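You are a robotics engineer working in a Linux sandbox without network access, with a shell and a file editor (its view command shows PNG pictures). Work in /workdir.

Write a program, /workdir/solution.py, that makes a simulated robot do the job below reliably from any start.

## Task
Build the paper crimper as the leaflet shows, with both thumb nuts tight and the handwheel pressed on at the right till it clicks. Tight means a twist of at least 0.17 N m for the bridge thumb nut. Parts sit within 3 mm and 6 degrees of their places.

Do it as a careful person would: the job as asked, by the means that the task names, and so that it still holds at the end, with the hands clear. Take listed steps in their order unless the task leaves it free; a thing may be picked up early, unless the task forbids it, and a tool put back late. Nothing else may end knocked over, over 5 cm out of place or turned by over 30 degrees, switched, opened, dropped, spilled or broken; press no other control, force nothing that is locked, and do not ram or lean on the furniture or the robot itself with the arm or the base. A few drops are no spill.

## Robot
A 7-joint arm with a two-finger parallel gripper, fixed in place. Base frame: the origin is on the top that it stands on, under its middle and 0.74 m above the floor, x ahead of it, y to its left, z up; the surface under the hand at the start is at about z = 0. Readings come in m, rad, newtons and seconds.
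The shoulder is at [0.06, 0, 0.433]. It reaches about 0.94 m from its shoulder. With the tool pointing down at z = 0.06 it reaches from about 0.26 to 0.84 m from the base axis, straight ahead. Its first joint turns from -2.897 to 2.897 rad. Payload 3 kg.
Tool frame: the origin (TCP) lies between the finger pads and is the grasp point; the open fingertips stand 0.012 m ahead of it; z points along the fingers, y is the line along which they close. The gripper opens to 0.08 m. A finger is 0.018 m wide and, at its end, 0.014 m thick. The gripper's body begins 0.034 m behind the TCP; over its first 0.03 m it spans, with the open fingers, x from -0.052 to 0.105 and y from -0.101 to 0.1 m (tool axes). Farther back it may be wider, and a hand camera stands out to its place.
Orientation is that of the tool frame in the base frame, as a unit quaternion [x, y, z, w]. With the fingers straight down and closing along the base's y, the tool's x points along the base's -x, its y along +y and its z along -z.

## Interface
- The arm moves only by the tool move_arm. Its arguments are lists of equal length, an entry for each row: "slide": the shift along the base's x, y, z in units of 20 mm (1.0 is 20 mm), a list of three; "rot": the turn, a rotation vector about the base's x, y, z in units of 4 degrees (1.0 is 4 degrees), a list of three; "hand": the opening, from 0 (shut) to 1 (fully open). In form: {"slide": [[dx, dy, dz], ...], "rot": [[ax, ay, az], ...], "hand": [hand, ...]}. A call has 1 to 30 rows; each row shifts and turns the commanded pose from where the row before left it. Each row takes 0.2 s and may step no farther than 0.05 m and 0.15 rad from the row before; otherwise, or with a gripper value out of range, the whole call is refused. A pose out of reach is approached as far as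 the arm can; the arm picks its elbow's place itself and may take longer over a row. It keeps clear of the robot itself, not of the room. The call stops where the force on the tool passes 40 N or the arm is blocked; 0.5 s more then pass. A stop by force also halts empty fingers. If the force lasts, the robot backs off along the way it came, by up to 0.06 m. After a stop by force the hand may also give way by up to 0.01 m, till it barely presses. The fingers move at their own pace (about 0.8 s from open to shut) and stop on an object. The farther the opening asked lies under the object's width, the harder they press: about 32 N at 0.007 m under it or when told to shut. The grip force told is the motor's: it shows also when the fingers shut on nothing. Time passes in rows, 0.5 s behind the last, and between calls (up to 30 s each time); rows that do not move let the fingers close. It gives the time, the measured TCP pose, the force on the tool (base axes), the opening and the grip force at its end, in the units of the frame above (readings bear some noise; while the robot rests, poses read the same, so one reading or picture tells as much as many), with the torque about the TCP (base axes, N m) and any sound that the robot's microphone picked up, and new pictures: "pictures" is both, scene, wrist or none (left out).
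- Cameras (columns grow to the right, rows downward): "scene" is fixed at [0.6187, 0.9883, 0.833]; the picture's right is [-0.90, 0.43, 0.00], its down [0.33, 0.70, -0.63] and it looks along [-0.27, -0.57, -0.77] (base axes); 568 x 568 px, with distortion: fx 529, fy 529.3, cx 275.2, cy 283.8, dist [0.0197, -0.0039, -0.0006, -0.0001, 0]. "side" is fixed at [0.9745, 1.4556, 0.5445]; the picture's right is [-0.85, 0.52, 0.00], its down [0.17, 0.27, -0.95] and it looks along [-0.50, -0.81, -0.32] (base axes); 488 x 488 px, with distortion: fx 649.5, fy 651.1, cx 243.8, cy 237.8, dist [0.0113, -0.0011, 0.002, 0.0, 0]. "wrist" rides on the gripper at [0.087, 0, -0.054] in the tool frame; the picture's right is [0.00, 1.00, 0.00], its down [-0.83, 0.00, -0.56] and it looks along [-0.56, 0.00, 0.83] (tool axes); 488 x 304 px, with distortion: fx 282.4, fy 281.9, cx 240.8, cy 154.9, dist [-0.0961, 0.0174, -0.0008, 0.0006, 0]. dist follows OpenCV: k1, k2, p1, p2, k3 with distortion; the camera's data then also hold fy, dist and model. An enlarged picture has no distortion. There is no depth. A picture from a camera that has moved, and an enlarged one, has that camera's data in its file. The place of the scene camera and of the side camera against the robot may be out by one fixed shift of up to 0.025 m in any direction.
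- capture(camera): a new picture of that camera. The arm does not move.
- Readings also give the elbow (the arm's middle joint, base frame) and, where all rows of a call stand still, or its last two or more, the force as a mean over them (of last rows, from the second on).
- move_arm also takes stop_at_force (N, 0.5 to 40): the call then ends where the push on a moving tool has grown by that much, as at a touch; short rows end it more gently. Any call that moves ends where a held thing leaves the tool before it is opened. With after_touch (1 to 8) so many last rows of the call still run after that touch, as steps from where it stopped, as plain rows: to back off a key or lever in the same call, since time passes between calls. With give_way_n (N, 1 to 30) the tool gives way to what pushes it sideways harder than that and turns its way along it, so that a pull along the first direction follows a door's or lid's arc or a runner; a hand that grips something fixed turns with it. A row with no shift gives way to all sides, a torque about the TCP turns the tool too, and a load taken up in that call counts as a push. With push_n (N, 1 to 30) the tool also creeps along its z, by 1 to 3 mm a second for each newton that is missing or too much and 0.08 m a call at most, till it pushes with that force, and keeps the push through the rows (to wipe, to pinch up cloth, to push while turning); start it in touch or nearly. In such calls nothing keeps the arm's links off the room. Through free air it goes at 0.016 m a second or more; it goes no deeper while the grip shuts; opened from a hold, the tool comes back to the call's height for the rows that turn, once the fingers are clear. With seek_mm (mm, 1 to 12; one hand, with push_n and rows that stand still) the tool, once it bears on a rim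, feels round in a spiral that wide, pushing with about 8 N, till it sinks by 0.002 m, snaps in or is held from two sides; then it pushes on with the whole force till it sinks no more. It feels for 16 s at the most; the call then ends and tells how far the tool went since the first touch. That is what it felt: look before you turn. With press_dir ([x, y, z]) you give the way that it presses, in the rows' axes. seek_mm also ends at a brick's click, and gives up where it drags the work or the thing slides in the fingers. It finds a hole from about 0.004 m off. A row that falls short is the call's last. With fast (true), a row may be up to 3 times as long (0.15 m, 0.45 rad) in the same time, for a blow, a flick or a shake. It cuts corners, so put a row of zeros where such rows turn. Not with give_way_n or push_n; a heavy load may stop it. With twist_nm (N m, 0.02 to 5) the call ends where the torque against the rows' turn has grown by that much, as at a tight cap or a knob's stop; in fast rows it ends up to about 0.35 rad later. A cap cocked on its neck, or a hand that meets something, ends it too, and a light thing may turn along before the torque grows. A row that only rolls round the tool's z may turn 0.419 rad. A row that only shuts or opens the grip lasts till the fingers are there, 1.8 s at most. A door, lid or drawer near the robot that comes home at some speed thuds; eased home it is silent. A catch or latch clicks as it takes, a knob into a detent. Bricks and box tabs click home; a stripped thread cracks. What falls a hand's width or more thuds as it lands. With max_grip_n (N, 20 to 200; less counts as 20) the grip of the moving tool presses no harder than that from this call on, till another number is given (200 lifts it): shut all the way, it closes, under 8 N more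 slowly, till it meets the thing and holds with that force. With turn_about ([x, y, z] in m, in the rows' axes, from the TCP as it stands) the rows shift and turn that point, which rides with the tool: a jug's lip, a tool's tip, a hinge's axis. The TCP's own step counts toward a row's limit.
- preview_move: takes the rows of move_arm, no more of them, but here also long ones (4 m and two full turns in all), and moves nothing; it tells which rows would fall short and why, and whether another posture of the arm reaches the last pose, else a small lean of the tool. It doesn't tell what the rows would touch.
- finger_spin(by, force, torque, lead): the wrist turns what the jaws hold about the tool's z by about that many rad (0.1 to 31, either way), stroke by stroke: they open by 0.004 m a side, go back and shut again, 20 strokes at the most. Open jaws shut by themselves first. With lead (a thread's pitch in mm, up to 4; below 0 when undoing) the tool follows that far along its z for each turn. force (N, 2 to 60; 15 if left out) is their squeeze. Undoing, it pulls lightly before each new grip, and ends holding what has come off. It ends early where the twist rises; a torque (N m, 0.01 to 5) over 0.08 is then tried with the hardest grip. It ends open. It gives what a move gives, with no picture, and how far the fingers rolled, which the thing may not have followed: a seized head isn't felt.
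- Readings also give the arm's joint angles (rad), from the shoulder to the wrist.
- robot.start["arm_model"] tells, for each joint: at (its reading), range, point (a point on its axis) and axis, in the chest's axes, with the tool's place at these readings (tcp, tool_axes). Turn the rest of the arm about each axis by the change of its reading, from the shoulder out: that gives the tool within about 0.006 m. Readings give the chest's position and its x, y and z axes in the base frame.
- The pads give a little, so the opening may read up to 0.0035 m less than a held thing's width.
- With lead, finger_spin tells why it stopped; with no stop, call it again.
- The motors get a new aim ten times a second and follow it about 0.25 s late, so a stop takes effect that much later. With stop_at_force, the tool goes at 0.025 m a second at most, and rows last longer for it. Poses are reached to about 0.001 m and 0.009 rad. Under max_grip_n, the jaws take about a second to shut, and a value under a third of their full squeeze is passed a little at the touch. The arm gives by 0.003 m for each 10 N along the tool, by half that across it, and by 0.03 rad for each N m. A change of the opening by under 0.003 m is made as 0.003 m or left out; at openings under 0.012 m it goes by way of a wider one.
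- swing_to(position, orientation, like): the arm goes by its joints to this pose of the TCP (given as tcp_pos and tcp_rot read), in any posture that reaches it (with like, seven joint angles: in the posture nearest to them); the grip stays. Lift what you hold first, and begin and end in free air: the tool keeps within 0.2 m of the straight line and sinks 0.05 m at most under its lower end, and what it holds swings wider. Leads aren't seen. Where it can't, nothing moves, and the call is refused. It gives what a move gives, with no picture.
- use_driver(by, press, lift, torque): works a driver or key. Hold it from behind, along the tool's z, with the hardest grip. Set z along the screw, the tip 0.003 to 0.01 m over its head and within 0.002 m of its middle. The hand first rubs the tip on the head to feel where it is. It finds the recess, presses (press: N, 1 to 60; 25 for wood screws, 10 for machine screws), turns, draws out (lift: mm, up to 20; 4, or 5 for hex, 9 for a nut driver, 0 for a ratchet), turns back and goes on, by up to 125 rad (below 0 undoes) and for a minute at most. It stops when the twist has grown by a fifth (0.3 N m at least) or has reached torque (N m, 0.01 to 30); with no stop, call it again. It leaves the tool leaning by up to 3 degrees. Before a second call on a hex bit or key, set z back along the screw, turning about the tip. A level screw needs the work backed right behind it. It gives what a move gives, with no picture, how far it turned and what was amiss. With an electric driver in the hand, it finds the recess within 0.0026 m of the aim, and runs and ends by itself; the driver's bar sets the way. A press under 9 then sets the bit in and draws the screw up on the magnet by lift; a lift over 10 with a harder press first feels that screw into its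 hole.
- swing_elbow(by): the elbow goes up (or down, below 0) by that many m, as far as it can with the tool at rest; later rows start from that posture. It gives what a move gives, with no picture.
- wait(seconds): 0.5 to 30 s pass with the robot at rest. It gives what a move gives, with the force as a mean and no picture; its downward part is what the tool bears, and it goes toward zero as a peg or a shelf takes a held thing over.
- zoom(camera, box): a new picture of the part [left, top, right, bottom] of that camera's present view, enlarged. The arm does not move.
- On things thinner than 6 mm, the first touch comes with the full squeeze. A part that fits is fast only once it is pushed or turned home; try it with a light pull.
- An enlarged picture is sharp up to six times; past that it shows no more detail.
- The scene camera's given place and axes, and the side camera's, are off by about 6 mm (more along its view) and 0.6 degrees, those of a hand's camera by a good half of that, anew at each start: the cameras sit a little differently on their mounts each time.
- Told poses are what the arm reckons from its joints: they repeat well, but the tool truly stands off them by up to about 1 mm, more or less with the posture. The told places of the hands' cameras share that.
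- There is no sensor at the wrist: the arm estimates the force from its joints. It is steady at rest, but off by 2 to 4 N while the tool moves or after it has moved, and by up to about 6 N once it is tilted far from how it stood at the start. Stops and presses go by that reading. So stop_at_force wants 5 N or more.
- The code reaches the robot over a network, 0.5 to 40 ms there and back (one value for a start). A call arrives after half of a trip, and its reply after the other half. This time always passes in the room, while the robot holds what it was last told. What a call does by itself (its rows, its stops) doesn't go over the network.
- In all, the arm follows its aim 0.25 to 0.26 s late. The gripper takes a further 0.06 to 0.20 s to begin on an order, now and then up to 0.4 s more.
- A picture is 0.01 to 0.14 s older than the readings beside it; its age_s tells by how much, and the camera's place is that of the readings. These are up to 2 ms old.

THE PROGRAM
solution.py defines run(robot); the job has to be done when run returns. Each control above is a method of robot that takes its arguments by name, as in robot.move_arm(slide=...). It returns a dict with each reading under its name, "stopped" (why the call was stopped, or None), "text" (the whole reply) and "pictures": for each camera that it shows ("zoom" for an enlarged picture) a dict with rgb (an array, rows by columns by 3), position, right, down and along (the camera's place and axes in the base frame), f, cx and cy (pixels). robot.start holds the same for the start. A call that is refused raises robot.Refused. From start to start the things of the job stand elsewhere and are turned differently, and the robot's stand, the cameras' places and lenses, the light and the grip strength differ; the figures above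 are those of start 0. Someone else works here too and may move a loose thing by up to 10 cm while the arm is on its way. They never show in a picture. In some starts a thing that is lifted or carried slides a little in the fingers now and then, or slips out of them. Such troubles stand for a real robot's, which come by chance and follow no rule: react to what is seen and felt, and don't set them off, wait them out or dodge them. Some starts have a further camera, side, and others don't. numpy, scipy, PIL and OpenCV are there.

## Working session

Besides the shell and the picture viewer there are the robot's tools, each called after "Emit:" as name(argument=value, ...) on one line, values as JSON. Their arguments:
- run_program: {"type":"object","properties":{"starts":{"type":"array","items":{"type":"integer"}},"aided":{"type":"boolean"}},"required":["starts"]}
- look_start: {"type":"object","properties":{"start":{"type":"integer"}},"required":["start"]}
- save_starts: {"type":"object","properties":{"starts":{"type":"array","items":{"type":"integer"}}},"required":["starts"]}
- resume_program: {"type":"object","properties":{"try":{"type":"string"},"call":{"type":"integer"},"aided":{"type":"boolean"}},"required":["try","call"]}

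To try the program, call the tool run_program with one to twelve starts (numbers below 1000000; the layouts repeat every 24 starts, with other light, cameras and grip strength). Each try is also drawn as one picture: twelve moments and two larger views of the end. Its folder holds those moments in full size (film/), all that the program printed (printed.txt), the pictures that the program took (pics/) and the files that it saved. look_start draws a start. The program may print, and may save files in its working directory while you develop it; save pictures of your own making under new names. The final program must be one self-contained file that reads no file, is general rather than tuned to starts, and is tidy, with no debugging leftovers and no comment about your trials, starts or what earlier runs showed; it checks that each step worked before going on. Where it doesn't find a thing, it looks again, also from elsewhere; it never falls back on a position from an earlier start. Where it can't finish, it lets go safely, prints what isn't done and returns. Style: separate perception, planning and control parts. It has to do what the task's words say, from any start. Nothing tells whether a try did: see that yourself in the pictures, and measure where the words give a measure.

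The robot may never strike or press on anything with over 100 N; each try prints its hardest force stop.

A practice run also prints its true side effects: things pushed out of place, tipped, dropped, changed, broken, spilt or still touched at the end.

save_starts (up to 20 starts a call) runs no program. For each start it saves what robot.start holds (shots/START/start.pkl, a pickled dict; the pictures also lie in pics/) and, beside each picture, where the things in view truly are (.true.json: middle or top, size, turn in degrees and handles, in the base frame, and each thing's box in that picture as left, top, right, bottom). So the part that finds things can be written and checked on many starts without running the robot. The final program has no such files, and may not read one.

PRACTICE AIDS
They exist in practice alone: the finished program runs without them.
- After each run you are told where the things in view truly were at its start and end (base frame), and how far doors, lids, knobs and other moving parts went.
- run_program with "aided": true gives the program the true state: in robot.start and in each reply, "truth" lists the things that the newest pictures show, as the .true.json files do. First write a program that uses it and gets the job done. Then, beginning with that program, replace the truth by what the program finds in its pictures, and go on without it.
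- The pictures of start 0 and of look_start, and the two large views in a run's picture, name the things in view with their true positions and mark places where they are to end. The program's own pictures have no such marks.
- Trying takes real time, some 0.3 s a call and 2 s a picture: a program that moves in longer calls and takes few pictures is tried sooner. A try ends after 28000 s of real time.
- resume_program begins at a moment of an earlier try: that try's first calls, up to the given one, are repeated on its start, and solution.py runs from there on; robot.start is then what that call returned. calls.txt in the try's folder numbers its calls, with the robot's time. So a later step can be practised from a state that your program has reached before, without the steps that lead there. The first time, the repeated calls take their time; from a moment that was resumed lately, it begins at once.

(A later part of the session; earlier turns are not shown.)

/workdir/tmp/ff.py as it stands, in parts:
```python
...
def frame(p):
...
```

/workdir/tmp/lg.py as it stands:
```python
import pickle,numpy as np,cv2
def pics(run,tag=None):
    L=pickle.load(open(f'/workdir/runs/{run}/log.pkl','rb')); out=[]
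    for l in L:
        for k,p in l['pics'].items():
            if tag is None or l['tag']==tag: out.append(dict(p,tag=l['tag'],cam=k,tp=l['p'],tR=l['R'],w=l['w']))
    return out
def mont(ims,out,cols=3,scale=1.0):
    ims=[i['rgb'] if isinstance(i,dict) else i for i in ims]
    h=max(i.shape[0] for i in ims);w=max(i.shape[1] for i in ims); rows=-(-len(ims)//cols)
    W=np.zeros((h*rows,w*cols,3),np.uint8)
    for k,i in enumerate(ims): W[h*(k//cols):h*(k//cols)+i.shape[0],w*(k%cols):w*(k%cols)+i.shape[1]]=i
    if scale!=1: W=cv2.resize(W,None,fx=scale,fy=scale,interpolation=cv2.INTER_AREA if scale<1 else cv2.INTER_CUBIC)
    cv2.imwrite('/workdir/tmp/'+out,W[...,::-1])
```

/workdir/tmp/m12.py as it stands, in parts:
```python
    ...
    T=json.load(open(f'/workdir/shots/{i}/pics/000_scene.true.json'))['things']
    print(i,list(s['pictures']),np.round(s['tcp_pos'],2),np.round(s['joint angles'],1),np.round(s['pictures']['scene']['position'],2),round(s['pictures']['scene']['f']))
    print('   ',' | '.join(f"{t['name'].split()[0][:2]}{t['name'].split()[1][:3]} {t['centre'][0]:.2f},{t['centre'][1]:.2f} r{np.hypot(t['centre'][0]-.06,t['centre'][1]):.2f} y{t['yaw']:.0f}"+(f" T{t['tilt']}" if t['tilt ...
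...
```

```bash
mkdir -p /workdir/src; cd /workdir/src
cat > a_geometry.py <<'E'
"""Builds the paper crimper as its leaflet shows.

The program has six parts: geometry, models of the things, perception (model edges fitted to
pictures), planning (reach, clearance, grips and routes), control of the arm, and the job itself.
Poses are 4 x 4 matrices in metres; the models are written in millimetres.
"""
import itertools
from dataclasses import dataclass, field

import cv2
import numpy as np
from scipy.spatial import ConvexHull
from scipy.spatial.transform import Rotation

# ================================================================================================
# Geometry
# ================================================================================================

MM = 1e-3
AXIS_X, AXIS_Y, UP = np.eye(3)
SIDES = (1, -1)


def unit(vectors):
    return vectors / np.maximum(np.linalg.norm(vectors, axis=-1, keepdims=True), 1e-12)


def pose(place=(0, 0, 0), turn=(0, 0, 0)):
    """The pose with this origin and this rotation vector."""
    matrix = np.eye(4)
    matrix[:3, :3] = cv2.Rodrigues(np.array(turn, float))[0]
    matrix[:3, 3] = place
    return matrix


def at_mm(x=0, y=0, z=0):
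    return pose(np.array([x, y, z]) * MM)


def turned(axis, degrees):
    return pose(turn=np.asarray(axis) * np.radians(degrees))


def from_axes(place, x, y, z):
    matrix = pose(place)
    left, _, right = np.linalg.svd(np.column_stack([x, y, z]))
    matrix[:3, :3] = left @ right
    return matrix


def inverse(matrix):
    return np.linalg.inv(matrix)


def carry(matrix, points):
    return points @ matrix[:3, :3].T + matrix[:3, 3]


def shifted(matrix, shift):
    return pose(shift) @ matrix


def difference(start, end):
    """Shift and rotation vector, in the outer axes, from one pose (or many) to another."""
    rotation = end[..., :3, :3] @ np.swapaxes(start[..., :3, :3], -1, -2)
    shift = end[..., :3, 3] - start[..., :3, 3]
    return np.concatenate([shift, Rotation.from_matrix(rotation).as_rotvec()], axis=-1)


def nudged(matrix, change):
    """The pose after a shift and a turn about its own origin, as difference gives them."""
    result = pose(turn=change[3:]) @ matrix
    result[:3, 3] = matrix[:3, 3] + change[:3]
    return result


def apart(first, second):
    """Distance in m and angle in degrees between two poses."""
    change = difference(first, second)
    return np.linalg.norm(change[:3]), np.degrees(np.linalg.norm(change[3:]))


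def between(start, end, step, turn_step=0.12):
    """Poses along the straight way, without its start, no farther apart than the steps."""
    change = difference(start, end)
    count = max(np.linalg.norm(change[:3]) / step, np.linalg.norm(change[3:]) / turn_step, 1)
    count = int(np.ceil(count - 1e-6))
    return [nudged(start, change * k / count) for k in range(1, count + 1)]


def heading(vector):
    return np.degrees(np.arctan2(vector[1], vector[0]))


def grid(*ranges):
    return np.stack(np.meshgrid(*ranges, indexing="ij"), axis=-1).reshape(-1, len(ranges))


def spread(half, step):
    """Values from -half to half, a step apart, with zero among them."""
    count = int(half / step + 1e-6)
    return np.arange(-count, count + 1) * step


def ramp(values, low, high):
    return np.clip((values - low) / (high - low), 0, 1)


@dataclass
class Boxes:
    """Oriented boxes: what clearances are reckoned with."""
    poses: np.ndarray
    halves: np.ndarray

    @staticmethod
    def of(*spans):
        """Boxes from (x0, x1, y0, y1, z0, z1) in mm."""
        spans = np.array(spans, float).reshape(-1, 3, 2) * MM
        return Boxes(np.array([pose(span.mean(1)) for span in spans]), np.ptp(spans, axis=2) / 2)

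    def __add__(self, other):
        return Boxes(np.concatenate([self.poses, other.poses]),
                     np.concatenate([self.halves, other.halves]))

    def placed(self, matrix):
        return Boxes(matrix @ self.poses, self.halves)

    def grown(self, margin):
        return Boxes(self.poses, self.halves + margin)

    def lowest(self, carriers):
        """The height of the lowest corner, for each pose of what carries the boxes."""
        rows = (carriers[:, None] @ self.poses)[..., 2, :]
        return (rows[..., 3] - (np.abs(rows[..., :3]) * self.halves).sum(-1)).min(1)

    def gap(self, carriers, others, enough=0.05):
        """The clearance from other boxes, up to enough, for each pose of what carries these."""
        poses = carriers[:, None] @ self.poses
        local = np.einsum("kbi,oij->kboj", poses[..., :3, 3], others.poses[:, :3, :3])
        local -= np.einsum("oi,oij->oj", others.poses[:, :3, 3], others.poses[:, :3, :3])
        rough = np.linalg.norm(np.maximum(np.abs(local) - others.halves, 0), axis=-1)
        rough -= np.linalg.norm(self.halves, axis=1)[:, None]
        carrier, mine, theirs = np.nonzero(rough < enough)
        relative = inverse(others.poses)[theirs] @ poses[carrier, mine]
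        gaps = np.full(len(carriers), enough)
        np.minimum.at(gaps, carrier, separation(relative, others.halves[theirs], self.halves[mine]))
        return gaps


def separation(relative, first, second):
    """The widest gap between pairs of boxes along their fifteen separating axes."""
    rotation, offset = relative[:, :3, :3], relative[:, :3, 3]
    size = np.abs(rotation)
    faces = np.abs(offset) - first - np.einsum("nij,nj->ni", size, second)
    backs = (np.abs(np.einsum("ni,nij->nj", offset, rotation)) - second
             - np.einsum("ni,nij->nj", first, size))
    a, b = [1, 2, 0], [2, 0, 1]
    edges = (np.abs(offset[:, b, None] * rotation[:, a] - offset[:, a, None] * rotation[:, b])
             - first[:, a, None] * size[:, b] - first[:, b, None] * size[:, a]
             - second[:, None, a] * size[:, :, b] - second[:, None, b] * size[:, :, a])
    edges = np.where(size < 0.999, edges / np.sqrt(np.maximum(1 - size ** 2, 1e-6)), -1)
    return np.column_stack([faces, backs, edges.reshape(-1, 9)]).max(1, initial=-1)


E
cat > b_models.py <<'E'
# ================================================================================================
# Models: the things as unions of convex solids, each given by its corners in mm
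# ================================================================================================

def stack(*levels):
    """A solid through level rectangles (z, x0, x1, y0, y1)."""
    return np.array([(x, y, z) for z, x0, x1, y0, y1 in levels
                     for x in (x0, x1) for y in (y0, y1)], float)


def cuboid(x0, x1, y0, y1, z0, z1):
    return stack((z0, x0, x1, y0, y1), (z1, x0, x1, y0, y1))


def prism_x(x0, x1, outline):
    return np.array([(x, y, z) for x in (x0, x1) for y, z in outline], float)


def prism_y(y0, y1, outline):
    return np.array([(x, y, z) for y in (y0, y1) for x, z in outline], float)


def lathe(profile, at=(0, 0, 0), along_x=False, count=24):
    """A solid of revolution through (height, radius) pairs."""
    angles = np.arange(count) * 2 * np.pi / count
    circle = np.column_stack([np.cos(angles), np.sin(angles)]) * 2 / (1 + np.cos(np.pi / count))
    corners = np.concatenate([np.column_stack([radius * circle, np.full(count, height)])
                              for height, radius in profile])
    return np.roll(corners, int(along_x), axis=1) + at


def rounded(half_x, half_y, radius, z):
    """A level rectangle with round corners."""
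    angles = np.radians(np.arange(0, 91, 22.5))
    corner = np.column_stack([half_x - radius * (1 - np.cos(angles)),
                              half_y - radius * (1 - np.sin(angles)), np.full(len(angles), z)])
    return np.concatenate([corner * (sx, sy, 1) for sx in SIDES for sy in SIDES])


def cushion(half_x, half_y, z0, z1, radius):
    """A slab with all its edges rounded."""
    angles = np.radians(np.arange(0, 91, 22.5))
    insets = zip(radius * (1 - np.cos(angles)), radius * (1 - np.sin(angles)))
    return np.concatenate([rounded(half_x - inset, half_y - inset, radius - inset + 0.01, z)
                           for inset, drop in insets for z in (z0 + drop, z1 - drop)])


class Body:
    """A union of convex solids that can hide points from a camera."""

    def __init__(self, solids):
        self.hulls = [ConvexHull(solid * MM) for solid in solids]
        self.corners = np.concatenate([hull.points for hull in self.hulls])
        self.faces = [hull.equations[np.unique(hull.equations.round(5) + 0.0, axis=0,
                                               return_index=True)[1]] for hull in self.hulls]
        self.planes = np.concatenate(self.faces)
        self.firsts = np.cumsum([0] + [len(faces) for faces in self.faces[:-1]])
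        self.middle = (self.corners.min(0) + self.corners.max(0)) / 2
        self.radius = np.linalg.norm(self.corners - self.middle, axis=1).max()

    def hides(self, points, eye):
        heights = points @ self.planes[:, :3].T + self.planes[:, 3] + 2e-5
        slopes = unit(eye - points) @ self.planes[:, :3].T
        slopes[np.abs(slopes) < 1e-9] = 1e-9
        crossings = -heights / slopes
        enters = np.maximum.reduceat(np.where(slopes < 0, crossings, -9), self.firsts, axis=1)
        leaves = np.minimum.reduceat(np.where(slopes > 0, crossings, 9), self.firsts, axis=1)
        return ((leaves > enters) & (leaves > 2e-4)).any(1)

    def within(self, points):
        """For each point and each solid, whether the point lies inside."""
        return np.stack([(points @ faces[:, :3].T + faces[:, 3]).max(1) < 0
                         for faces in self.faces], axis=1)


class Shape(Body):
    """A body with sample points on its edges and on marks (outlines drawn on its faces)."""

    def __init__(self, solids, marks=(), spacing=1.0):
        super().__init__(solids)
        edges = np.array([*self._creases(), *self._outlines(marks)])
        starts, spans = edges[:, :3], edges[:, 3:6] - edges[:, :3]
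        lengths = np.linalg.norm(spans, axis=1) / (spacing * MM)
        sums = np.concatenate([[0], np.cumsum(lengths)])
        stations = np.arange(0.5, sums[-1])
        edge = np.searchsorted(sums, stations) - 1
        points = starts[edge] + spans[edge] * ((stations - sums[edge]) / lengths[edge])[:, None]
        tangents, owners = unit(spans[edge]), edges[edge, 13].astype(int)
        normals = edges[edge, 6:12].reshape(-1, 2, 3)
        keep = (owners < 0) | self._outer(points, tangents, normals[:, 0], owners)
        self.points, self.tangents, self.normals = points[keep], tangents[keep], normals[keep]
        self.smooth, self.drawn = edges[edge, 12][keep] > 0, owners[keep] < 0

    def _creases(self):
        for owner, hull in enumerate(self.hulls):
            normals = hull.equations[:, :3]
            for face, (corners, neighbours) in enumerate(zip(hull.simplices, hull.neighbors)):
                for opposite, other in enumerate(neighbours):
                    bend = normals[face] @ normals[other]
                    if other > face and bend < 0.99999:
                        start, end = hull.points[np.delete(corners, opposite)]
                        smooth = bend > 0.91 and len(hull.points) > 20
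                        yield *start, *end, *normals[face], *normals[other], smooth, owner

    @staticmethod
    def _outlines(marks):
        for mark in marks:
            for start, end in zip(mark * MM, np.roll(mark, 1, axis=0) * MM):
                yield *start, *end, *UP, *UP, False, -1

    def _outer(self, points, tangents, normals, owners):
        """Which samples lie on an edge of the union, rather than on a seam between solids."""
        across = np.cross(tangents, normals)
        around = np.array([self.within(points + 1e-4 * (np.cos(a) * normals + np.sin(a) * across))
                           for a in (np.arange(16) + 0.5) * np.pi / 8])
        filled = around.any(2).mean(0)
        own = around[:, np.arange(len(owners)), owners].mean(0)
        return (filled == own) | (filled < 0.45) | ((filled > 0.6) & (filled < 0.9))

    def visible(self, eye):
        """The samples that show as edges from this place."""
        facing = np.einsum("ni,nki->nk", eye - self.points, self.normals)
        showing = np.where(self.smooth, facing.prod(1) < 0, (facing > 0).any(1) | self.drawn)
        index = np.flatnonzero(showing)
        return index[~self.hides(self.points[index], eye)]


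@dataclass(eq=False)
class Kind:
    """A sort of thing: how it looks, lies and is gripped."""
    name: str
    colour: str
    shape: Shape
    boxes: Boxes
    rests: list                                   # its own directions that can point up
    twins: list = field(default_factory=list)     # turns that leave it looking the same
    spindle: np.ndarray = None                    # its axis, where it is round
    stand: float = 0.0                            # the height of its stand on the mat
    widths: dict = field(default_factory=dict)    # mm across, by the axis that the jaws close along
    waist: tuple = (0, 0, 0)                      # mm, where it is best gripped

    def depth(self, up):
        """How far it reaches below its origin with this direction of its own pointing up."""
        return -(self.shape.corners @ up).min()


ROLLER_Y = 17.5       # mm from the frame's middle to the line of the rollers
POST_X = 51.0
STUD_Y = 19.0
SOCKET_Y = -32.5
FRAME_Z = -0.4        # mm: the model's foot against the mat that the frame stands on
MAT_TOP = 6 * MM
MAT_HALF = np.array([0.38, 0.16])
HALF_TURN = turned(UP, 180)


def fork(x0, x1, half, floor, mouth, top, flare, y=0.0):
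    """The two prongs beside a slot that takes a roller's shaft."""
    outline = [(5.3, floor), (half, floor), (half, top), (flare, top), (5.3, mouth)]
    return [prism_x(x0, x1, [(y + side * d, z) for d, z in outline]) for side in SIDES]


def frame_kind():
    y, k = ROLLER_Y, SOCKET_Y
    solids = [cushion(75, 67.5, 2.4, 16.1, 3.8), cuboid(-20, 20, k - 13, k + 13, 16.1, 43.8)]
    spans = [(-75, 75, -67.5, 67.5, 0, 16.1), (-20, 20, k - 13, k + 13, 16, 59.6)]
    for s in SIDES:
        solids.append(cuboid(s * 43.1, s * 58.8, y - 25.9, y + 25.9, 16.1, 44.7))
        solids += fork(s * 43.1, s * 58.8, 25.9, 44.7, 52.6, 55.4, 7.7, y)
        spans.append((s * 43.1, s * 58.8, y - 26, y + 26, 16, 55.4))
        for t in SIDES:
            solids.append(stack(*[(z, s * (46.5 + dx), s * (55.4 - dx), y + t * inner, y + t * 25.9)
                                  for z, dx, inner in [(55.4, 0, 10.3), (97.9, 0, 10.3),
                                                       (100, 1.05, 12.2)]]))
            spans.append((s * 46.5, s * 55.5, y + t * 10.3, y + t * 26, 55, 100))
        solids.append(lathe([(100, 3), (114.4, 3), (116, 2)], (s * POST_X, y + s * STUD_Y, 0)))
        spans.append((s * 48, s * 54, y + s * 16, y + s * 22, 100, 116))
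        solids.append(prism_y(k - 13, k + 13, [(s * x, z) for x, z in [
            (12.5, 43.8), (20, 43.8), (20, 59.6), (13.6, 59.6), (12.5, 58.2)]]))
        solids.append(prism_x(-12.5, 12.5, [(k + s * d, z) for d, z in [
            (5.45, 43.8), (13, 43.8), (13, 59.6), (6.55, 59.6), (5.45, 58.2)]]))
    return Kind("frame", "red", Shape(solids, spacing=2.5), Boxes.of(*spans), [UP])


def roller_kind(name, colour, right_end, twins):
    """A fluted roller along x with the given profiles of shaft at its right end."""
    profiles = [[(-41.8, 14), (41.8, 14)], [(-62, 4.95), (-41.8, 4.95)], *right_end]
    shape = Shape([lathe(profile, along_x=True) for profile in profiles], spacing=1.2)
    boxes = Boxes.of((-42, 42, -14, 14, -14, 14), (-62, right_end[-1][-1][0], -5, 5, -5, 5))
    return Kind(name, colour, shape, boxes, [UP], twins, AXIS_X, 4 * MM, {1: 28})


def bearing_kind():
    solids = []
    for x0, x1, half in [(-4.95, 4.95, 9.95), (4.95, 8, 14), (-8, -4.95, 14)]:
        solids += [cuboid(x0, x1, -half, half, 0, 17.4), *fork(x0, x1, half, 17.4, 25.9, 28, 7.2)]
    return Kind("white bearing block", "white", Shape(solids, spacing=0.8),
                Boxes.of((-8, 8, -14, 14, 0, 28)), [UP, AXIS_X, AXIS_Y, -UP], [HALF_TURN],
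                widths={0: 16, 1: 28}, waist=(0, 0, 14))


def pressure_kind():
    solids = [cuboid(-5, 5, -9.9, 9.9, 0, 16)] + [cuboid(5 * s, 8 * s, -14, 14, 0, 16) for s in SIDES]
    flips = [at_mm(z=16) @ turned(axis, 180) for axis in (AXIS_X, AXIS_Y)]
    return Kind("black pressure block", "black", Shape(solids, spacing=0.7),
                Boxes.of((-8, 8, -14, 14, 0, 16)), [UP, AXIS_X, AXIS_Y], [HALF_TURN, *flips],
                widths={0: 16, 1: 28}, waist=(0, 0, 8))


def bridge_kind():
    plate = np.concatenate([rounded(66, 27, 6.8, z) for z in (0, 7)])
    holes = [lathe([(z, 3)], (s * POST_X, s * STUD_Y, 0)) for s in SIDES for z in (0, 7)]
    return Kind("silver bridge", "silver", Shape([plate], holes, spacing=1.2),
                Boxes.of((-66, 66, -27, 27, 0, 7)), [UP, -UP], [HALF_TURN], stand=7.5 * MM,
                widths={1: 54}, waist=(0, 0, 3.5))


def nut_kind():
    body = lathe([(0, 11.5), (1.2, 12.4), (10.5, 12.4), (12, 11.5)])
    shape = Shape([body], [lathe([(z, 3.2)]) for z in (0, 12)], spacing=0.7)
    return Kind("thumb nut", "gold", shape, Boxes.of((-12, 12, -12, 12, 0, 12)), [UP, AXIS_X],
                [at_mm(z=12) @ turned(AXIS_X, 180)], UP, widths={1: 25}, waist=(0, 0, 6))


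def feed_kind():
    solids = [cuboid(-28, 28, -30, 30, 15.5, 19.3), cuboid(-12, 12, -5, 5, 0, 15.5)]
    solids += [cuboid(25 * s, 28 * s, -30, 30, 19.3, 25) for s in SIDES]
    boxes = Boxes.of((-28, 28, -30, 30, 15.5, 25), (-12, 12, -5, 5, 0, 15.5))
    tipped = unit(np.array([0, 15.5, 25]))
    return Kind("feed plate", "black", Shape(solids, spacing=1.2), boxes, [UP, tipped, -UP],
                [HALF_TURN], widths={0: 56}, waist=(0, 0, 20))


def wheel_kind():
    disc = lathe([(-4, 23), (-2, 24.7), (10, 24.7), (12, 23)], along_x=True)
    hub = lathe([(-12, 10), (-4, 10)], along_x=True)
    shape = Shape([disc, hub], [lathe([(-12, 4.2)], along_x=True)])
    boxes = Boxes.of((-4, 12, -25, 25, -25, 25), (-12, -4, -10, 10, -10, 10))
    return Kind("handwheel", "black", shape, boxes, [UP, -AXIS_X, AXIS_X], [], AXIS_X, 3 * MM,
                {1: 50}, (4, 0, 0))


FRAME = frame_kind()
DRIVE_ROLLER = roller_kind("silver drive roller", "silver",
                           [[(41.8, 4.95), (66, 4.95)], [(66, 4), (75, 4), (78, 3)]], [])
TOP_ROLLER = roller_kind("gold top roller", "gold", [[(41.8, 4.95), (62, 4.95)]], [HALF_TURN])
BEARING = bearing_kind()
PRESSURE = pressure_kind()
BRIDGE = bridge_kind()
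NUT = nut_kind()
FEED_PLATE = feed_kind()
WHEEL = wheel_kind()

# The hand, in the tool frame. A finger is given as it stands with the jaws shut.
FULL_OPENING = 0.08
FINGERTIP = 12 * MM
PAD_HALF = 9 * MM
FINGER_BODY = Body([stack((11, -9.5, 9.5, 0.1, 14.5), (-8, -10, 10, 0.1, 16),
                          (-24, -12, 12, 0.1, 27), (-36, -12, 12, 0.1, 27))])
FINGER_BOXES = Boxes.of((-9, 9, 0, 14, -8, 12), (-10, 10, 0, 21, -18, -8),
                        (-10.5, 10.5, 0, 26, -34, -18))
PALM_BOXES = (Boxes.of((-22, 22, -102, 102, -52, -34), (-27, 27, -102, 102, -78, -52),
                       (-32, 32, -102, 102, -105, -78), (-52, -20, -17, 17, -88, -48),
                       (-44, 44, -48, 96, -210, -105))
              + Boxes.of((-28, 28, -6, 6, -6, 6)).placed(at_mm(56, 0, -83.5) @ turned(AXIS_Y, -25.6))
              + Boxes.of((-14, 14, -14, 14, -14, 14)).placed(at_mm(94, 0, -66) @ turned(AXIS_Y, -34)))


def finger_poses(opening):
    return [side @ pose((0, opening / 2, 0)) for side in (np.eye(4), HALF_TURN)]


def finger_boxes(opening):
    first, second = finger_poses(opening)
    return FINGER_BOXES.placed(first) + FINGER_BOXES.placed(second)


E
cd /workdir/tmp; python - <<'E'
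import time
t=time.time()
exec(open('../src/a_geometry.py').read()+open('../src/b_models.py').read())
print(time.time()-t)
for k in (FRAME,DRIVE_ROLLER,TOP_ROLLER,BEARING,PRESSURE,BRIDGE,NUT,FEED_PLATE,WHEEL):
    t=time.time(); i=k.shape.visible(np.array([.1,.1,.2])); print(k.name,len(k.shape.points),len(i),len(k.shape.planes),round(time.time()-t,4))
A=Boxes.of((-10,10,-10,10,-10,10)); 
print(A.gap(np.array([at_mm(30),at_mm(30)@turned(UP,45),at_mm(15),at_mm(300)]),A))
E
python - <<'E'
import sys; sys.path.insert(0,'/workdir/tmp')
from lg import *
import pickle
L=pickle.load(open('/workdir/runs/005_start5/log.pkl','rb'))
from collections import Counter
print(Counter(p['tag'] for p in pics('005_start5')),Counter(p['tag'] for p in pics('003_start5')),Counter(p['tag'] for p in pics('004_start5')))
E
```

```text
0.5377211570739746
frame 3954 1020 392 0.0069
silver drive roller 3112 395 128 0.0011
gold top roller 2731 346 78 0.0004
white bearing block 847 532 60 0.0005
black pressure block 574 359 18 0.0003
silver bridge 780 490 22 0.0002
thumb nut 918 296 74 0.0002
feed plate 804 478 24 0.0003
handwheel 1359 407 100 0.0004
[ 0.01        0.00585786 -0.005       0.05      ]
Counter({'silver drive': 8, 'white': 8, 'black pressure': 7, 'nut': 7, 'handwheel': 7, 'feed': 6, 'silver bridge': 5, 'gold': 4, 'start': 3}) Counter({'frame': 7, 'start': 3, 'silver drive': 3, 'gold': 3, 'white': 3, 'black pressure': 3, 'silver bridge': 3, 'feed': 3, 'nut': 3, 'handwheel': 3, 'hand': 2}) Counter({'frame': 54, 'hand': 8, 'start': 3, 'white': 2, 'feed': 2, 'handwheel': 2, 'silver drive': 2, '': 1, 'fingers': 1})
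```

```bash
cd /workdir/src
cat > c_vision.py <<'E'
# ================================================================================================
# Perception: pictures, and models fitted to their edges
# ================================================================================================

def logarithm(rgb):
    return np.log(np.asarray(rgb, np.float32) + 10)


def blue_mask(rgb):
    """The large blue areas of a picture: the mat."""
    logs = cv2.blur(logarithm(rgb), (3, 3))
    mask = ((logs[..., 2] - logs[..., 0] > 0.3) & (logs[..., 1] - logs[..., 0] > 0.1))
    mask = cv2.morphologyEx(mask.astype(np.uint8), cv2.MORPH_OPEN, np.ones((5, 5), np.uint8))
    _, labels, stats, _ = cv2.connectedComponentsWithStats(mask)
    areas = stats[1:, cv2.CC_STAT_AREA]
    return np.isin(labels, 1 + np.flatnonzero(areas > max(0.15 * areas.max(initial=0), 1500)))


class View:
    """A pinhole picture and its camera. The mat's colour serves as its white balance."""

    def __init__(self, rgb, camera, focal, centre, mat_colour):
        self.rgb, self.camera, self.mat_colour = rgb, camera, mat_colour
        self.focal, self.centre = focal, np.asarray(centre, float)
        self.size = np.array(rgb.shape[1::-1])
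        self.tone = cv2.GaussianBlur(16 * np.sqrt(rgb.astype(np.float32) + 12), (0, 0), 0.9)
        self.grain = max(np.median(np.linalg.norm(self.tone[:, 2:] - self.tone[:, :-2], axis=2)), 1)
        self._colours = {}

    @classmethod
    def of(cls, picture, correction, mat_colour):
        rgb, focal, cx, cy = picture["rgb"], picture["f"], picture["cx"], picture["cy"]
        if picture.get("dist") is not None:
            lens = np.array([[focal, 0, cx], [0, picture.get("fy", focal), cy], [0, 0, 1]])
            ideal = np.array([[focal, 0, cx], [0, focal, cy], [0, 0, 1]])
            maps = cv2.initUndistortRectifyMap(lens, np.array(picture["dist"], float), None, ideal,
                                               rgb.shape[1::-1], cv2.CV_32FC1)
            rgb = cv2.remap(rgb, *maps, cv2.INTER_CUBIC, borderMode=cv2.BORDER_REPLICATE)
        return cls(rgb, camera_pose(picture) @ correction, focal, (cx, cy), mat_colour)

    @property
    def eye(self):
        return self.camera[:3, 3]

    def project(self, points):
        """Pixels and depths."""
        local = (points - self.eye) @ self.camera[:3, :3]
        depths = np.maximum(local[..., 2:], 1e-3)
        return self.centre + self.focal * local[..., :2] / depths, depths[..., 0]

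    def ground(self, pixels, height):
        """Where the rays through these pixels meet a level plane."""
        rays = np.column_stack([(pixels - self.centre) / self.focal, np.ones(len(pixels))])
        rays = rays @ self.camera[:3, :3].T
        return self.eye + rays * ((height - self.eye[2]) / np.minimum(rays[:, 2], -0.02))[:, None]

    def shows(self, pixels, border=4):
        return ((pixels >= border) & (pixels <= self.size - 1 - border)).all(-1)

    def pixel_size(self, point):
        return float(self.project(point)[1]) / self.focal

    def shrunk(self, factor):
        if factor > 0.85:
            return self
        rgb = cv2.resize(self.rgb, None, fx=factor, fy=factor, interpolation=cv2.INTER_AREA)
        return View(rgb, self.camera, self.focal * factor, (self.centre + 0.5) * factor - 0.5,
                    self.mat_colour)

    def read(self, image, pixels):
        """An image's values at these pixels; zero outside the picture."""
        column, row = np.moveaxis(np.clip(np.rint(pixels), 0, self.size - 1).astype(int), -1, 0)
        return image[row, column] * self.shows(pixels, 0)

    def colour(self, name):
        """How well each pixel goes with a colour, from 0 to 1."""
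        if not self._colours:
            red, green, blue = cv2.split(cv2.blur(logarithm(self.rgb), (3, 3)) - self.mat_colour)
            light = (red + green + blue) / 3
            redness, yellowness = red - green - 0.3, green - blue - 0.33
            warmth = redness + yellowness
            plain = ramp(warmth, -0.5, -0.3) * ramp(warmth, 0.4, 0.22)
            self._colours = {
                "red": ramp(redness, 0.3, 0.5) * ramp(redness - yellowness, 0.1, 0.3),
                "gold": ramp(yellowness, 0.2, 0.4) * ramp(redness - yellowness, 0.2, 0),
                "wood": ramp(warmth, 0.05, 0.25) * ramp(redness, 0.5, 0.3),
                "black": plain * ramp(light, -0.05, -0.35),
                "white": plain * ramp(light, -0.2, 0.2),
                "silver": plain * ramp(light, -0.7, -0.3)}
        return self._colours[name]

    def edge_maps(self):
        """For each of eight directions, how strong an edge of that direction lies near a pixel."""
        across = cv2.Sobel(self.tone, cv2.CV_32F, 1, 0, scale=0.25)
        down = cv2.Sobel(self.tone, cv2.CV_32F, 0, 1, scale=0.25)
        xx, yy, xy = (across ** 2).sum(2), (down ** 2).sum(2), (across * down).sum(2)
        strength = np.maximum(np.hypot(xx - yy, 2 * xy) ** 0.5 - self.grain, 0)
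        strength /= strength + 6 + self.grain
        direction = np.arctan2(2 * xy, xx - yy) / 2
        return [cv2.GaussianBlur(strength * np.cos(direction - k * np.pi / 8) ** 8, (0, 0), 0.8)
                for k in range(8)]

    def outline(self, body, placing):
        """The mask of the pixels that a body covers."""
        mask = np.zeros(self.rgb.shape[:2], np.uint8)
        for hull in body.hulls:
            pixels = np.clip(self.project(carry(placing, hull.points))[0], -1e4, 1e4)
            cv2.fillConvexPoly(mask, cv2.convexHull(np.rint(pixels * 16).astype(np.int32)), 1, shift=4)
        return mask

    def free(self, points, blockers):
        """Which points no blocker (a body and its pose) hides."""
        free = np.ones(len(points), bool)
        for body, placing in blockers:
            back = inverse(placing)
            local, eye = carry(back, points), carry(back, self.eye)
            misses = np.linalg.norm(np.cross(unit(local - eye), body.middle - eye), axis=1)
            index = np.flatnonzero(free & (misses < body.radius))
            if len(index):
                free[index] = ~body.hides(local[index], eye)
        return free

    def samples(self, shape, placing, blockers=()):
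        """The edge points of a shape that can be seen: places, pixels and normals in the picture."""
        index = shape.visible(carry(inverse(placing), self.eye))
        points = carry(placing, shape.points[index])
        free = self.free(points, blockers)
        points, tangents = points[free], shape.tangents[index[free]] @ placing[:3, :3].T
        pixels = self.project(points)[0]
        along = unit(self.project(points + 1e-4 * tangents)[0] - pixels)
        return points, pixels, along[:, ::-1] * (1, -1)


def camera_pose(picture):
    return from_axes(picture["position"], picture["right"], picture["down"], picture["along"])


def edge_offsets(view, pixels, normals, reach):
    """How far along its normal each sample has an edge in the picture, and how clear that is."""
    steps = np.arange(-reach - 2, reach + 3.0)
    along = normals[:, ::-1] * (-1, 1)
    spots = (pixels[:, None, None] + steps[:, None, None] * normals[:, None, None]
             + spread(3, 1.5)[:, None] * along[:, None, None])
    spots = spots.astype(np.float32).reshape(len(pixels), -1, 2)
    tones = cv2.remap(view.tone, spots, None, cv2.INTER_LINEAR, borderMode=cv2.BORDER_REPLICATE)
    tones = tones.reshape(len(pixels), len(steps), -1, 3).mean(2)
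    slopes = np.linalg.norm(tones[:, 2:] - tones[:, :-2], axis=2)
    before, peak, after = slopes[:, :-2], slopes[:, 1:-1], slopes[:, 2:]
    offsets = steps[2:-2] + 0.5 * (before - after) / np.minimum(before - 2 * peak + after, -1e-6)
    is_edge = (peak >= before) & (peak > after) & (peak > 1.8 * view.grain)
    offsets = np.where(is_edge, offsets, 0)
    merit = is_edge * np.sqrt(peak) * np.exp(-0.5 * (offsets / (0.6 * reach)) ** 2)
    best = np.arange(len(pixels)), merit.argmax(1)
    return offsets[best], is_edge[best] * np.minimum(1, peak[best] / (6 * view.grain))


def stiffness(millimetres, degrees, axes=np.eye(4)):
    """The weight matrix of a pose that is known this well along and about the given axes."""
    deviations = np.concatenate([np.multiply(millimetres, MM), np.radians(degrees)])
    rotation = np.kron(np.eye(2), axes[:3, :3])
    return rotation @ np.diag(deviations ** -2.0) @ rotation.T


@dataclass
class Fit:
    pose: np.ndarray
    weight: np.ndarray     # what the pictures say about the pose, as a weight matrix
    support: float         # the share of the model's edges that the pictures confirm
    colour: float          # the share of its outline that has the right colour
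    spill: float           # the same for a band around the outline
    seen: float            # the share of its edges that is neither hidden nor out of the picture

    @property
    def quality(self):
        return self.support * min(1.0, 0.3 + self.colour) * (1 - 0.3 * self.spill)


def fit(views, kind, guess, prior, blockers=(), expected=None, slack=2.5 * MM):
    """Moves a model onto the edges in the pictures, from a guess that is off by up to slack."""
    expected = guess if expected is None else expected
    placing = guess
    for share in (1, 0.8, 0.6, 0.4, 0.3, 0.2, 0, 0, 0):
        weight, pull = np.zeros((6, 6)), np.zeros(6)
        for view in views:
            points, pixels, normals = view.samples(kind.shape, placing, blockers)
            inside = view.shows(pixels)
            if inside.sum() < 10:
                continue
            points, pixels, normals = points[inside], pixels[inside], normals[inside]
            pixel = view.pixel_size(points.mean(0))
            reach = int(np.clip(np.ceil(share * slack / pixel), 2, 24))
            offsets, clarity = edge_offsets(view, pixels, normals, reach)
            rates = np.column_stack([normals * view.focal, -((pixels - view.centre) * normals).sum(1)])
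            rates = (rates / view.project(points)[1][:, None]) @ view.camera[:3, :3].T
            rates = np.column_stack([rates, np.cross(points - placing[:3, 3], rates)])
            trust = clarity / (1 + (offsets / (0.3 * reach)) ** 2)
            trust *= 40 / max(len(trust), 200) / (0.3 ** 2 + (0.1 * MM / pixel) ** 2)
            weight += rates.T @ (rates * trust[:, None])
            pull += rates.T @ (trust * offsets)
        placing = nudged(placing, np.linalg.solve(weight + prior,
                                                  pull - prior @ difference(expected, placing)))
    return Fit(placing, weight, *agreement(views, kind, placing, blockers))


def agreement(views, kind, placing, blockers=()):
    """Support, colour, spill and seen share (see Fit) of a model at a pose."""
    results = []
    for view in views:
        _, pixels, normals = view.samples(kind.shape, placing, blockers)
        inside = view.shows(pixels)
        if inside.sum() < 10:
            continue
        pixel = view.pixel_size(carry(placing, kind.shape.middle))
        near = max(0.8, 0.3 * MM / pixel)
        offsets, clarity = edge_offsets(view, pixels[inside], normals[inside], int(near) + 2)
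        support = np.mean(np.sqrt(clarity) * ramp(np.abs(offsets), 1.5 * near, 0.75 * near))
        outline = view.outline(kind.shape, placing)
        band = np.ones((2 * int(1 + MM / pixel) + 1,) * 2, np.uint8)
        core = np.argwhere(cv2.erode(outline, band))[::5, ::-1]
        ring = np.argwhere(cv2.dilate(outline, band, iterations=2) > cv2.dilate(outline, band))[::5, ::-1]
        depth = pixel * view.focal - kind.shape.radius / 2
        shares = []
        for area in (core, ring):
            local = np.column_stack([(area - view.centre) / view.focal, np.ones(len(area))]) * depth
            area = area[view.free(carry(view.camera, local), blockers)]
            shares.append(view.read(view.colour(kind.colour), area).sum() / max(len(area), 1))
        total = len(kind.shape.visible(carry(inverse(placing), view.eye)))
        results.append((support, *shares, inside.sum() / total))
    if not results:
        return 0.0, 0.0, 0.0, 0.0
    results = np.array(results)
    return *np.average(results[:, :3], axis=0, weights=results[:, 3]), results[:, 3].max()


E
cat > ../tmp/ld.py <<'E'
import glob,pickle,json,sys,time
def load(g,upto='z'):
    src=''.join(open(f).read() for f in sorted(glob.glob('/workdir/src/[a-z]_*.py')) if f.split('/')[-1][0]<=upto)
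    open('/workdir/tmp/_all.py','w').write(src)
    exec(compile(src,'/workdir/tmp/_all.py','exec'),g)
def shot(i):
    s=pickle.load(open(f'/workdir/shots/{i}/start.pkl','rb')); T={}
    for c in('wrist','side','scene'):
        for t in json.load(open(f'/workdir/shots/{i}/pics/000_{c}.true.json'))['things']: T[(t['name'],tuple(t['centre']))]=t
    return s,list(T.values())
E
cd ../tmp; cat > lf.py <<'E'
from ld import *; load(globals()); from lg import mont
out=[]
for i in (2,3,4,6,8,9,10):
    s,T=shot(i); p=s['pictures']['scene']; m=blue_mask(p['rgb']); mc=np.median(logarithm(p['rgb'])[m],0)
    v=View.of(p,np.eye(4),mc)
    fr=[t for t in T if 'frame' in t['name']][0]; F=pose([*fr['centre'][:2],.0056])@turned(UP,fr['yaw'])
    red=np.argwhere(v.colour('red')>.5)[:,::-1]; c=v.project(carry(F,np.array([0,0,.03])))[0]; red=red[np.linalg.norm(red-c,axis=1)<70]
    best=None
    for d in grid(spread(.024,.008),spread(.024,.008)):
        G=shifted(F,[*d,0]); o=v.outline(FRAME.shape,G); sc=((v.colour('red')-.5)*o).sum()
        if best is None or sc>best[0]: best=sc,G
    f=fit([v],FRAME,best[1],stiffness([20,20,20],[.5,.5,1]),slack=.008)
    v.camera=F@inverse(f.pose)@v.camera
    print(i,difference(F,f.pose).round(4),f.support,f.colour,f.spill)
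    lf=[t for t in T if 'leaflet' in t['name']][0]; Lp=pose([*lf['centre'][:2],0])@turned(UP,lf['yaw'])
    a=np.radians(62); u,w=np.meshgrid(np.arange(-240,240,1.),np.arange(330,-30,-1.))
    P=np.stack([u,-96.5+w*np.cos(a),2+w*np.sin(a)],-1)*MM
    uv=v.project(carry(Lp,P))[0].astype(np.float32); im=cv2.remap(v.rgb,uv,None,cv2.INTER_LINEAR)
    cv2.rectangle(im,(30,33),(450,330),(0,255,0),1); out.append(im)
mont(out,'a.png',3)
E
python lf.py
```

```text
2 [-0.0027 -0.0067 -0.0091 -0.0077  0.0053 -0.0032] 0.7577612157400335 0.9835425615310669 0.0
3 [-0.0086  0.0125  0.0243  0.0063  0.0048 -0.0053] 0.7637059502116972 0.9917091727256775 0.0
4 [ 0.0039  0.0084  0.0154 -0.0021 -0.0011  0.006 ] 0.7603218963771207 0.9953139424324036 0.0
6 [-0.0006  0.0039  0.0157 -0.0063 -0.0015  0.0052] 0.7699230637518711 0.9878935217857361 0.0
8 [ 0.0081  0.0168  0.0148  0.0015  0.0012 -0.0056] 0.7748161250740049 0.9943862557411194 0.0
9 [-0.0098 -0.0077 -0.0049  0.0031  0.0006  0.0004] 0.7642982624485427 0.9917837977409363 0.0
10 [-0.0059  0.0004  0.0165 -0.0028 -0.0056 -0.0048] 0.760531552183761 0.9914921522140503 0.0
```

View /workdir/tmp/a.png

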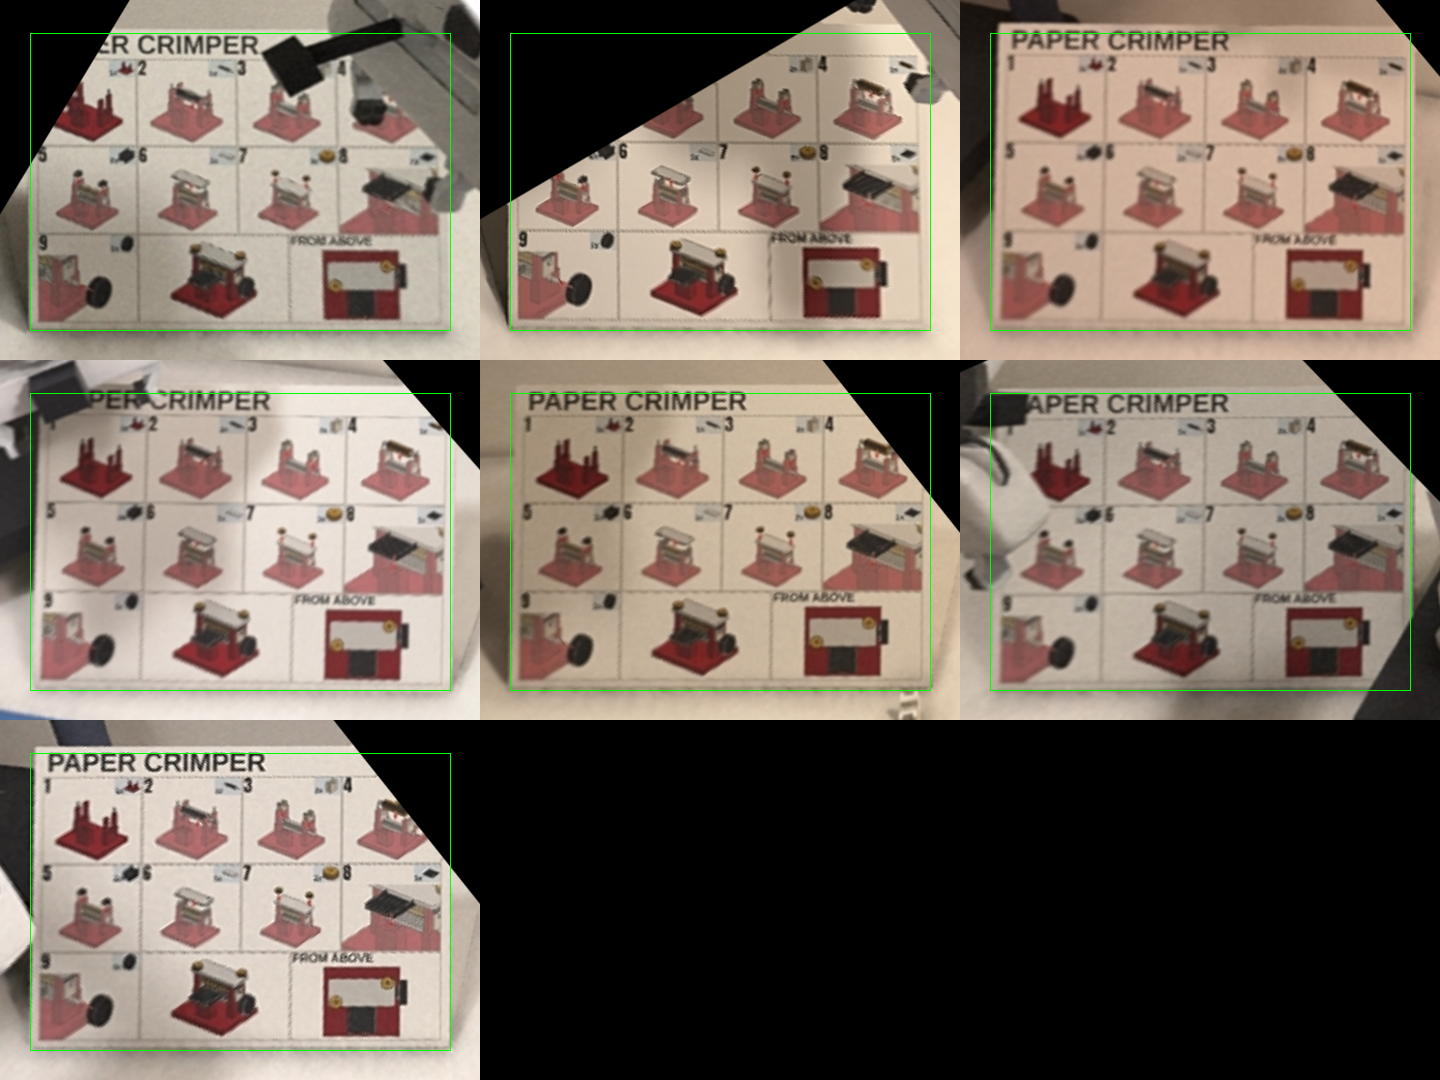

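```bash
cd /workdir/tmp; cat > lf2.py <<'E'
from ld import *; load(globals()); from lg import mont
V=[]
for i in (2,3,4,6,8,9,10):
    s,T=shot(i); p=s['pictures']['scene']; m=blue_mask(p['rgb']); mc=np.median(logarithm(p['rgb'])[m],0)
    v=View.of(p,np.eye(4),mc)
    fr=[t for t in T if 'frame' in t['name']][0]; F=pose([*fr['centre'][:2],.0056])@turned(UP,fr['yaw'])
    best=None
    for d in grid(spread(.024,.008),spread(.024,.008)):
        G=shifted(F,[*d,0]); o=v.outline(FRAME.shape,G); sc=((v.colour('red')-.5)*o).sum()
        if best is None or sc>best[0]: best=sc,G
    f=fit([v],FRAME,best[1],stiffness([20,20,20],[.5,.5,1]),slack=.008)
    v.camera=F@inverse(f.pose)@v.camera
    lf=[t for t in T if 'leaflet' in t['name']][0]; V.append((v,pose([*lf['centre'][:2],0])@turned(UP,lf['yaw'])))
def rect(a,y0,img):
    a=np.radians(a); u,w=np.meshgrid(np.arange(-240,240,1.),np.arange(340,-20,-1.))
    P=np.stack([u,y0+w*np.cos(a),2+w*np.sin(a)],-1)*MM
    o=[]
    for v,Lp in V:
        uv=v.project(carry(Lp,P))[0].astype(np.float32); r=cv2.remap(img(v).astype(np.float32),uv,None,cv2.INTER_LINEAR); r[~v.shows(uv)]=np.nan; o.append(r)
    return np.array(o)
import warnings; warnings.simplefilter('ignore')
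for a in (54,56,58,60,62,64):
    print(a,[round(float(np.nanmean(np.nanvar(rect(a,y0,lambda v:v.colour('red')),0))/np.nanvar(rect(a,y0,lambda v:v.colour('red')))),3) for y0 in (-102,-96,-90,-84)])
r=np.nan_to_num(np.nanmean(rect(60,-94,lambda v:v.colour('red')),0)); im=np.nan_to_num(np.nanmedian(rect(60,-94,lambda v:v.rgb),0)).astype(np.uint8)
b=cv2.GaussianBlur(r,(0,0),5); pk=np.argwhere((b==cv2.dilate(b,np.ones((41,41))))&(b>.4))
print([(int(x-240),int(340-y),round(float(b[y,x]),2)) for y,x in pk])
mont([im,np.repeat((r*255).astype(np.uint8)[...,None],3,2)],'a.png',2,1.5)
E
python lf2.py
```

```text
54 [0.119, 0.152, 0.205, 0.259]
56 [0.096, 0.118, 0.173, 0.231]
58 [0.084, 0.085, 0.14, 0.202]
60 [0.105, 0.063, 0.106, 0.171]
62 [0.148, 0.083, 0.085, 0.139]
64 [0.19, 0.121, 0.097, 0.127]
[(-150, 207, 1.0), (-46, 203, 0.62), (55, 201, 0.55), (156, 201, 0.53), (-148, 112, 0.55), (-47, 111, 0.47), (54, 111, 0.48), (171, 106, 0.56), (126, 105, 0.6), (98, 73, 0.67), (-19, 30, 1.0), (96, 25, 0.97), (148, 25, 0.96), (-188, 20, 0.63)]
```

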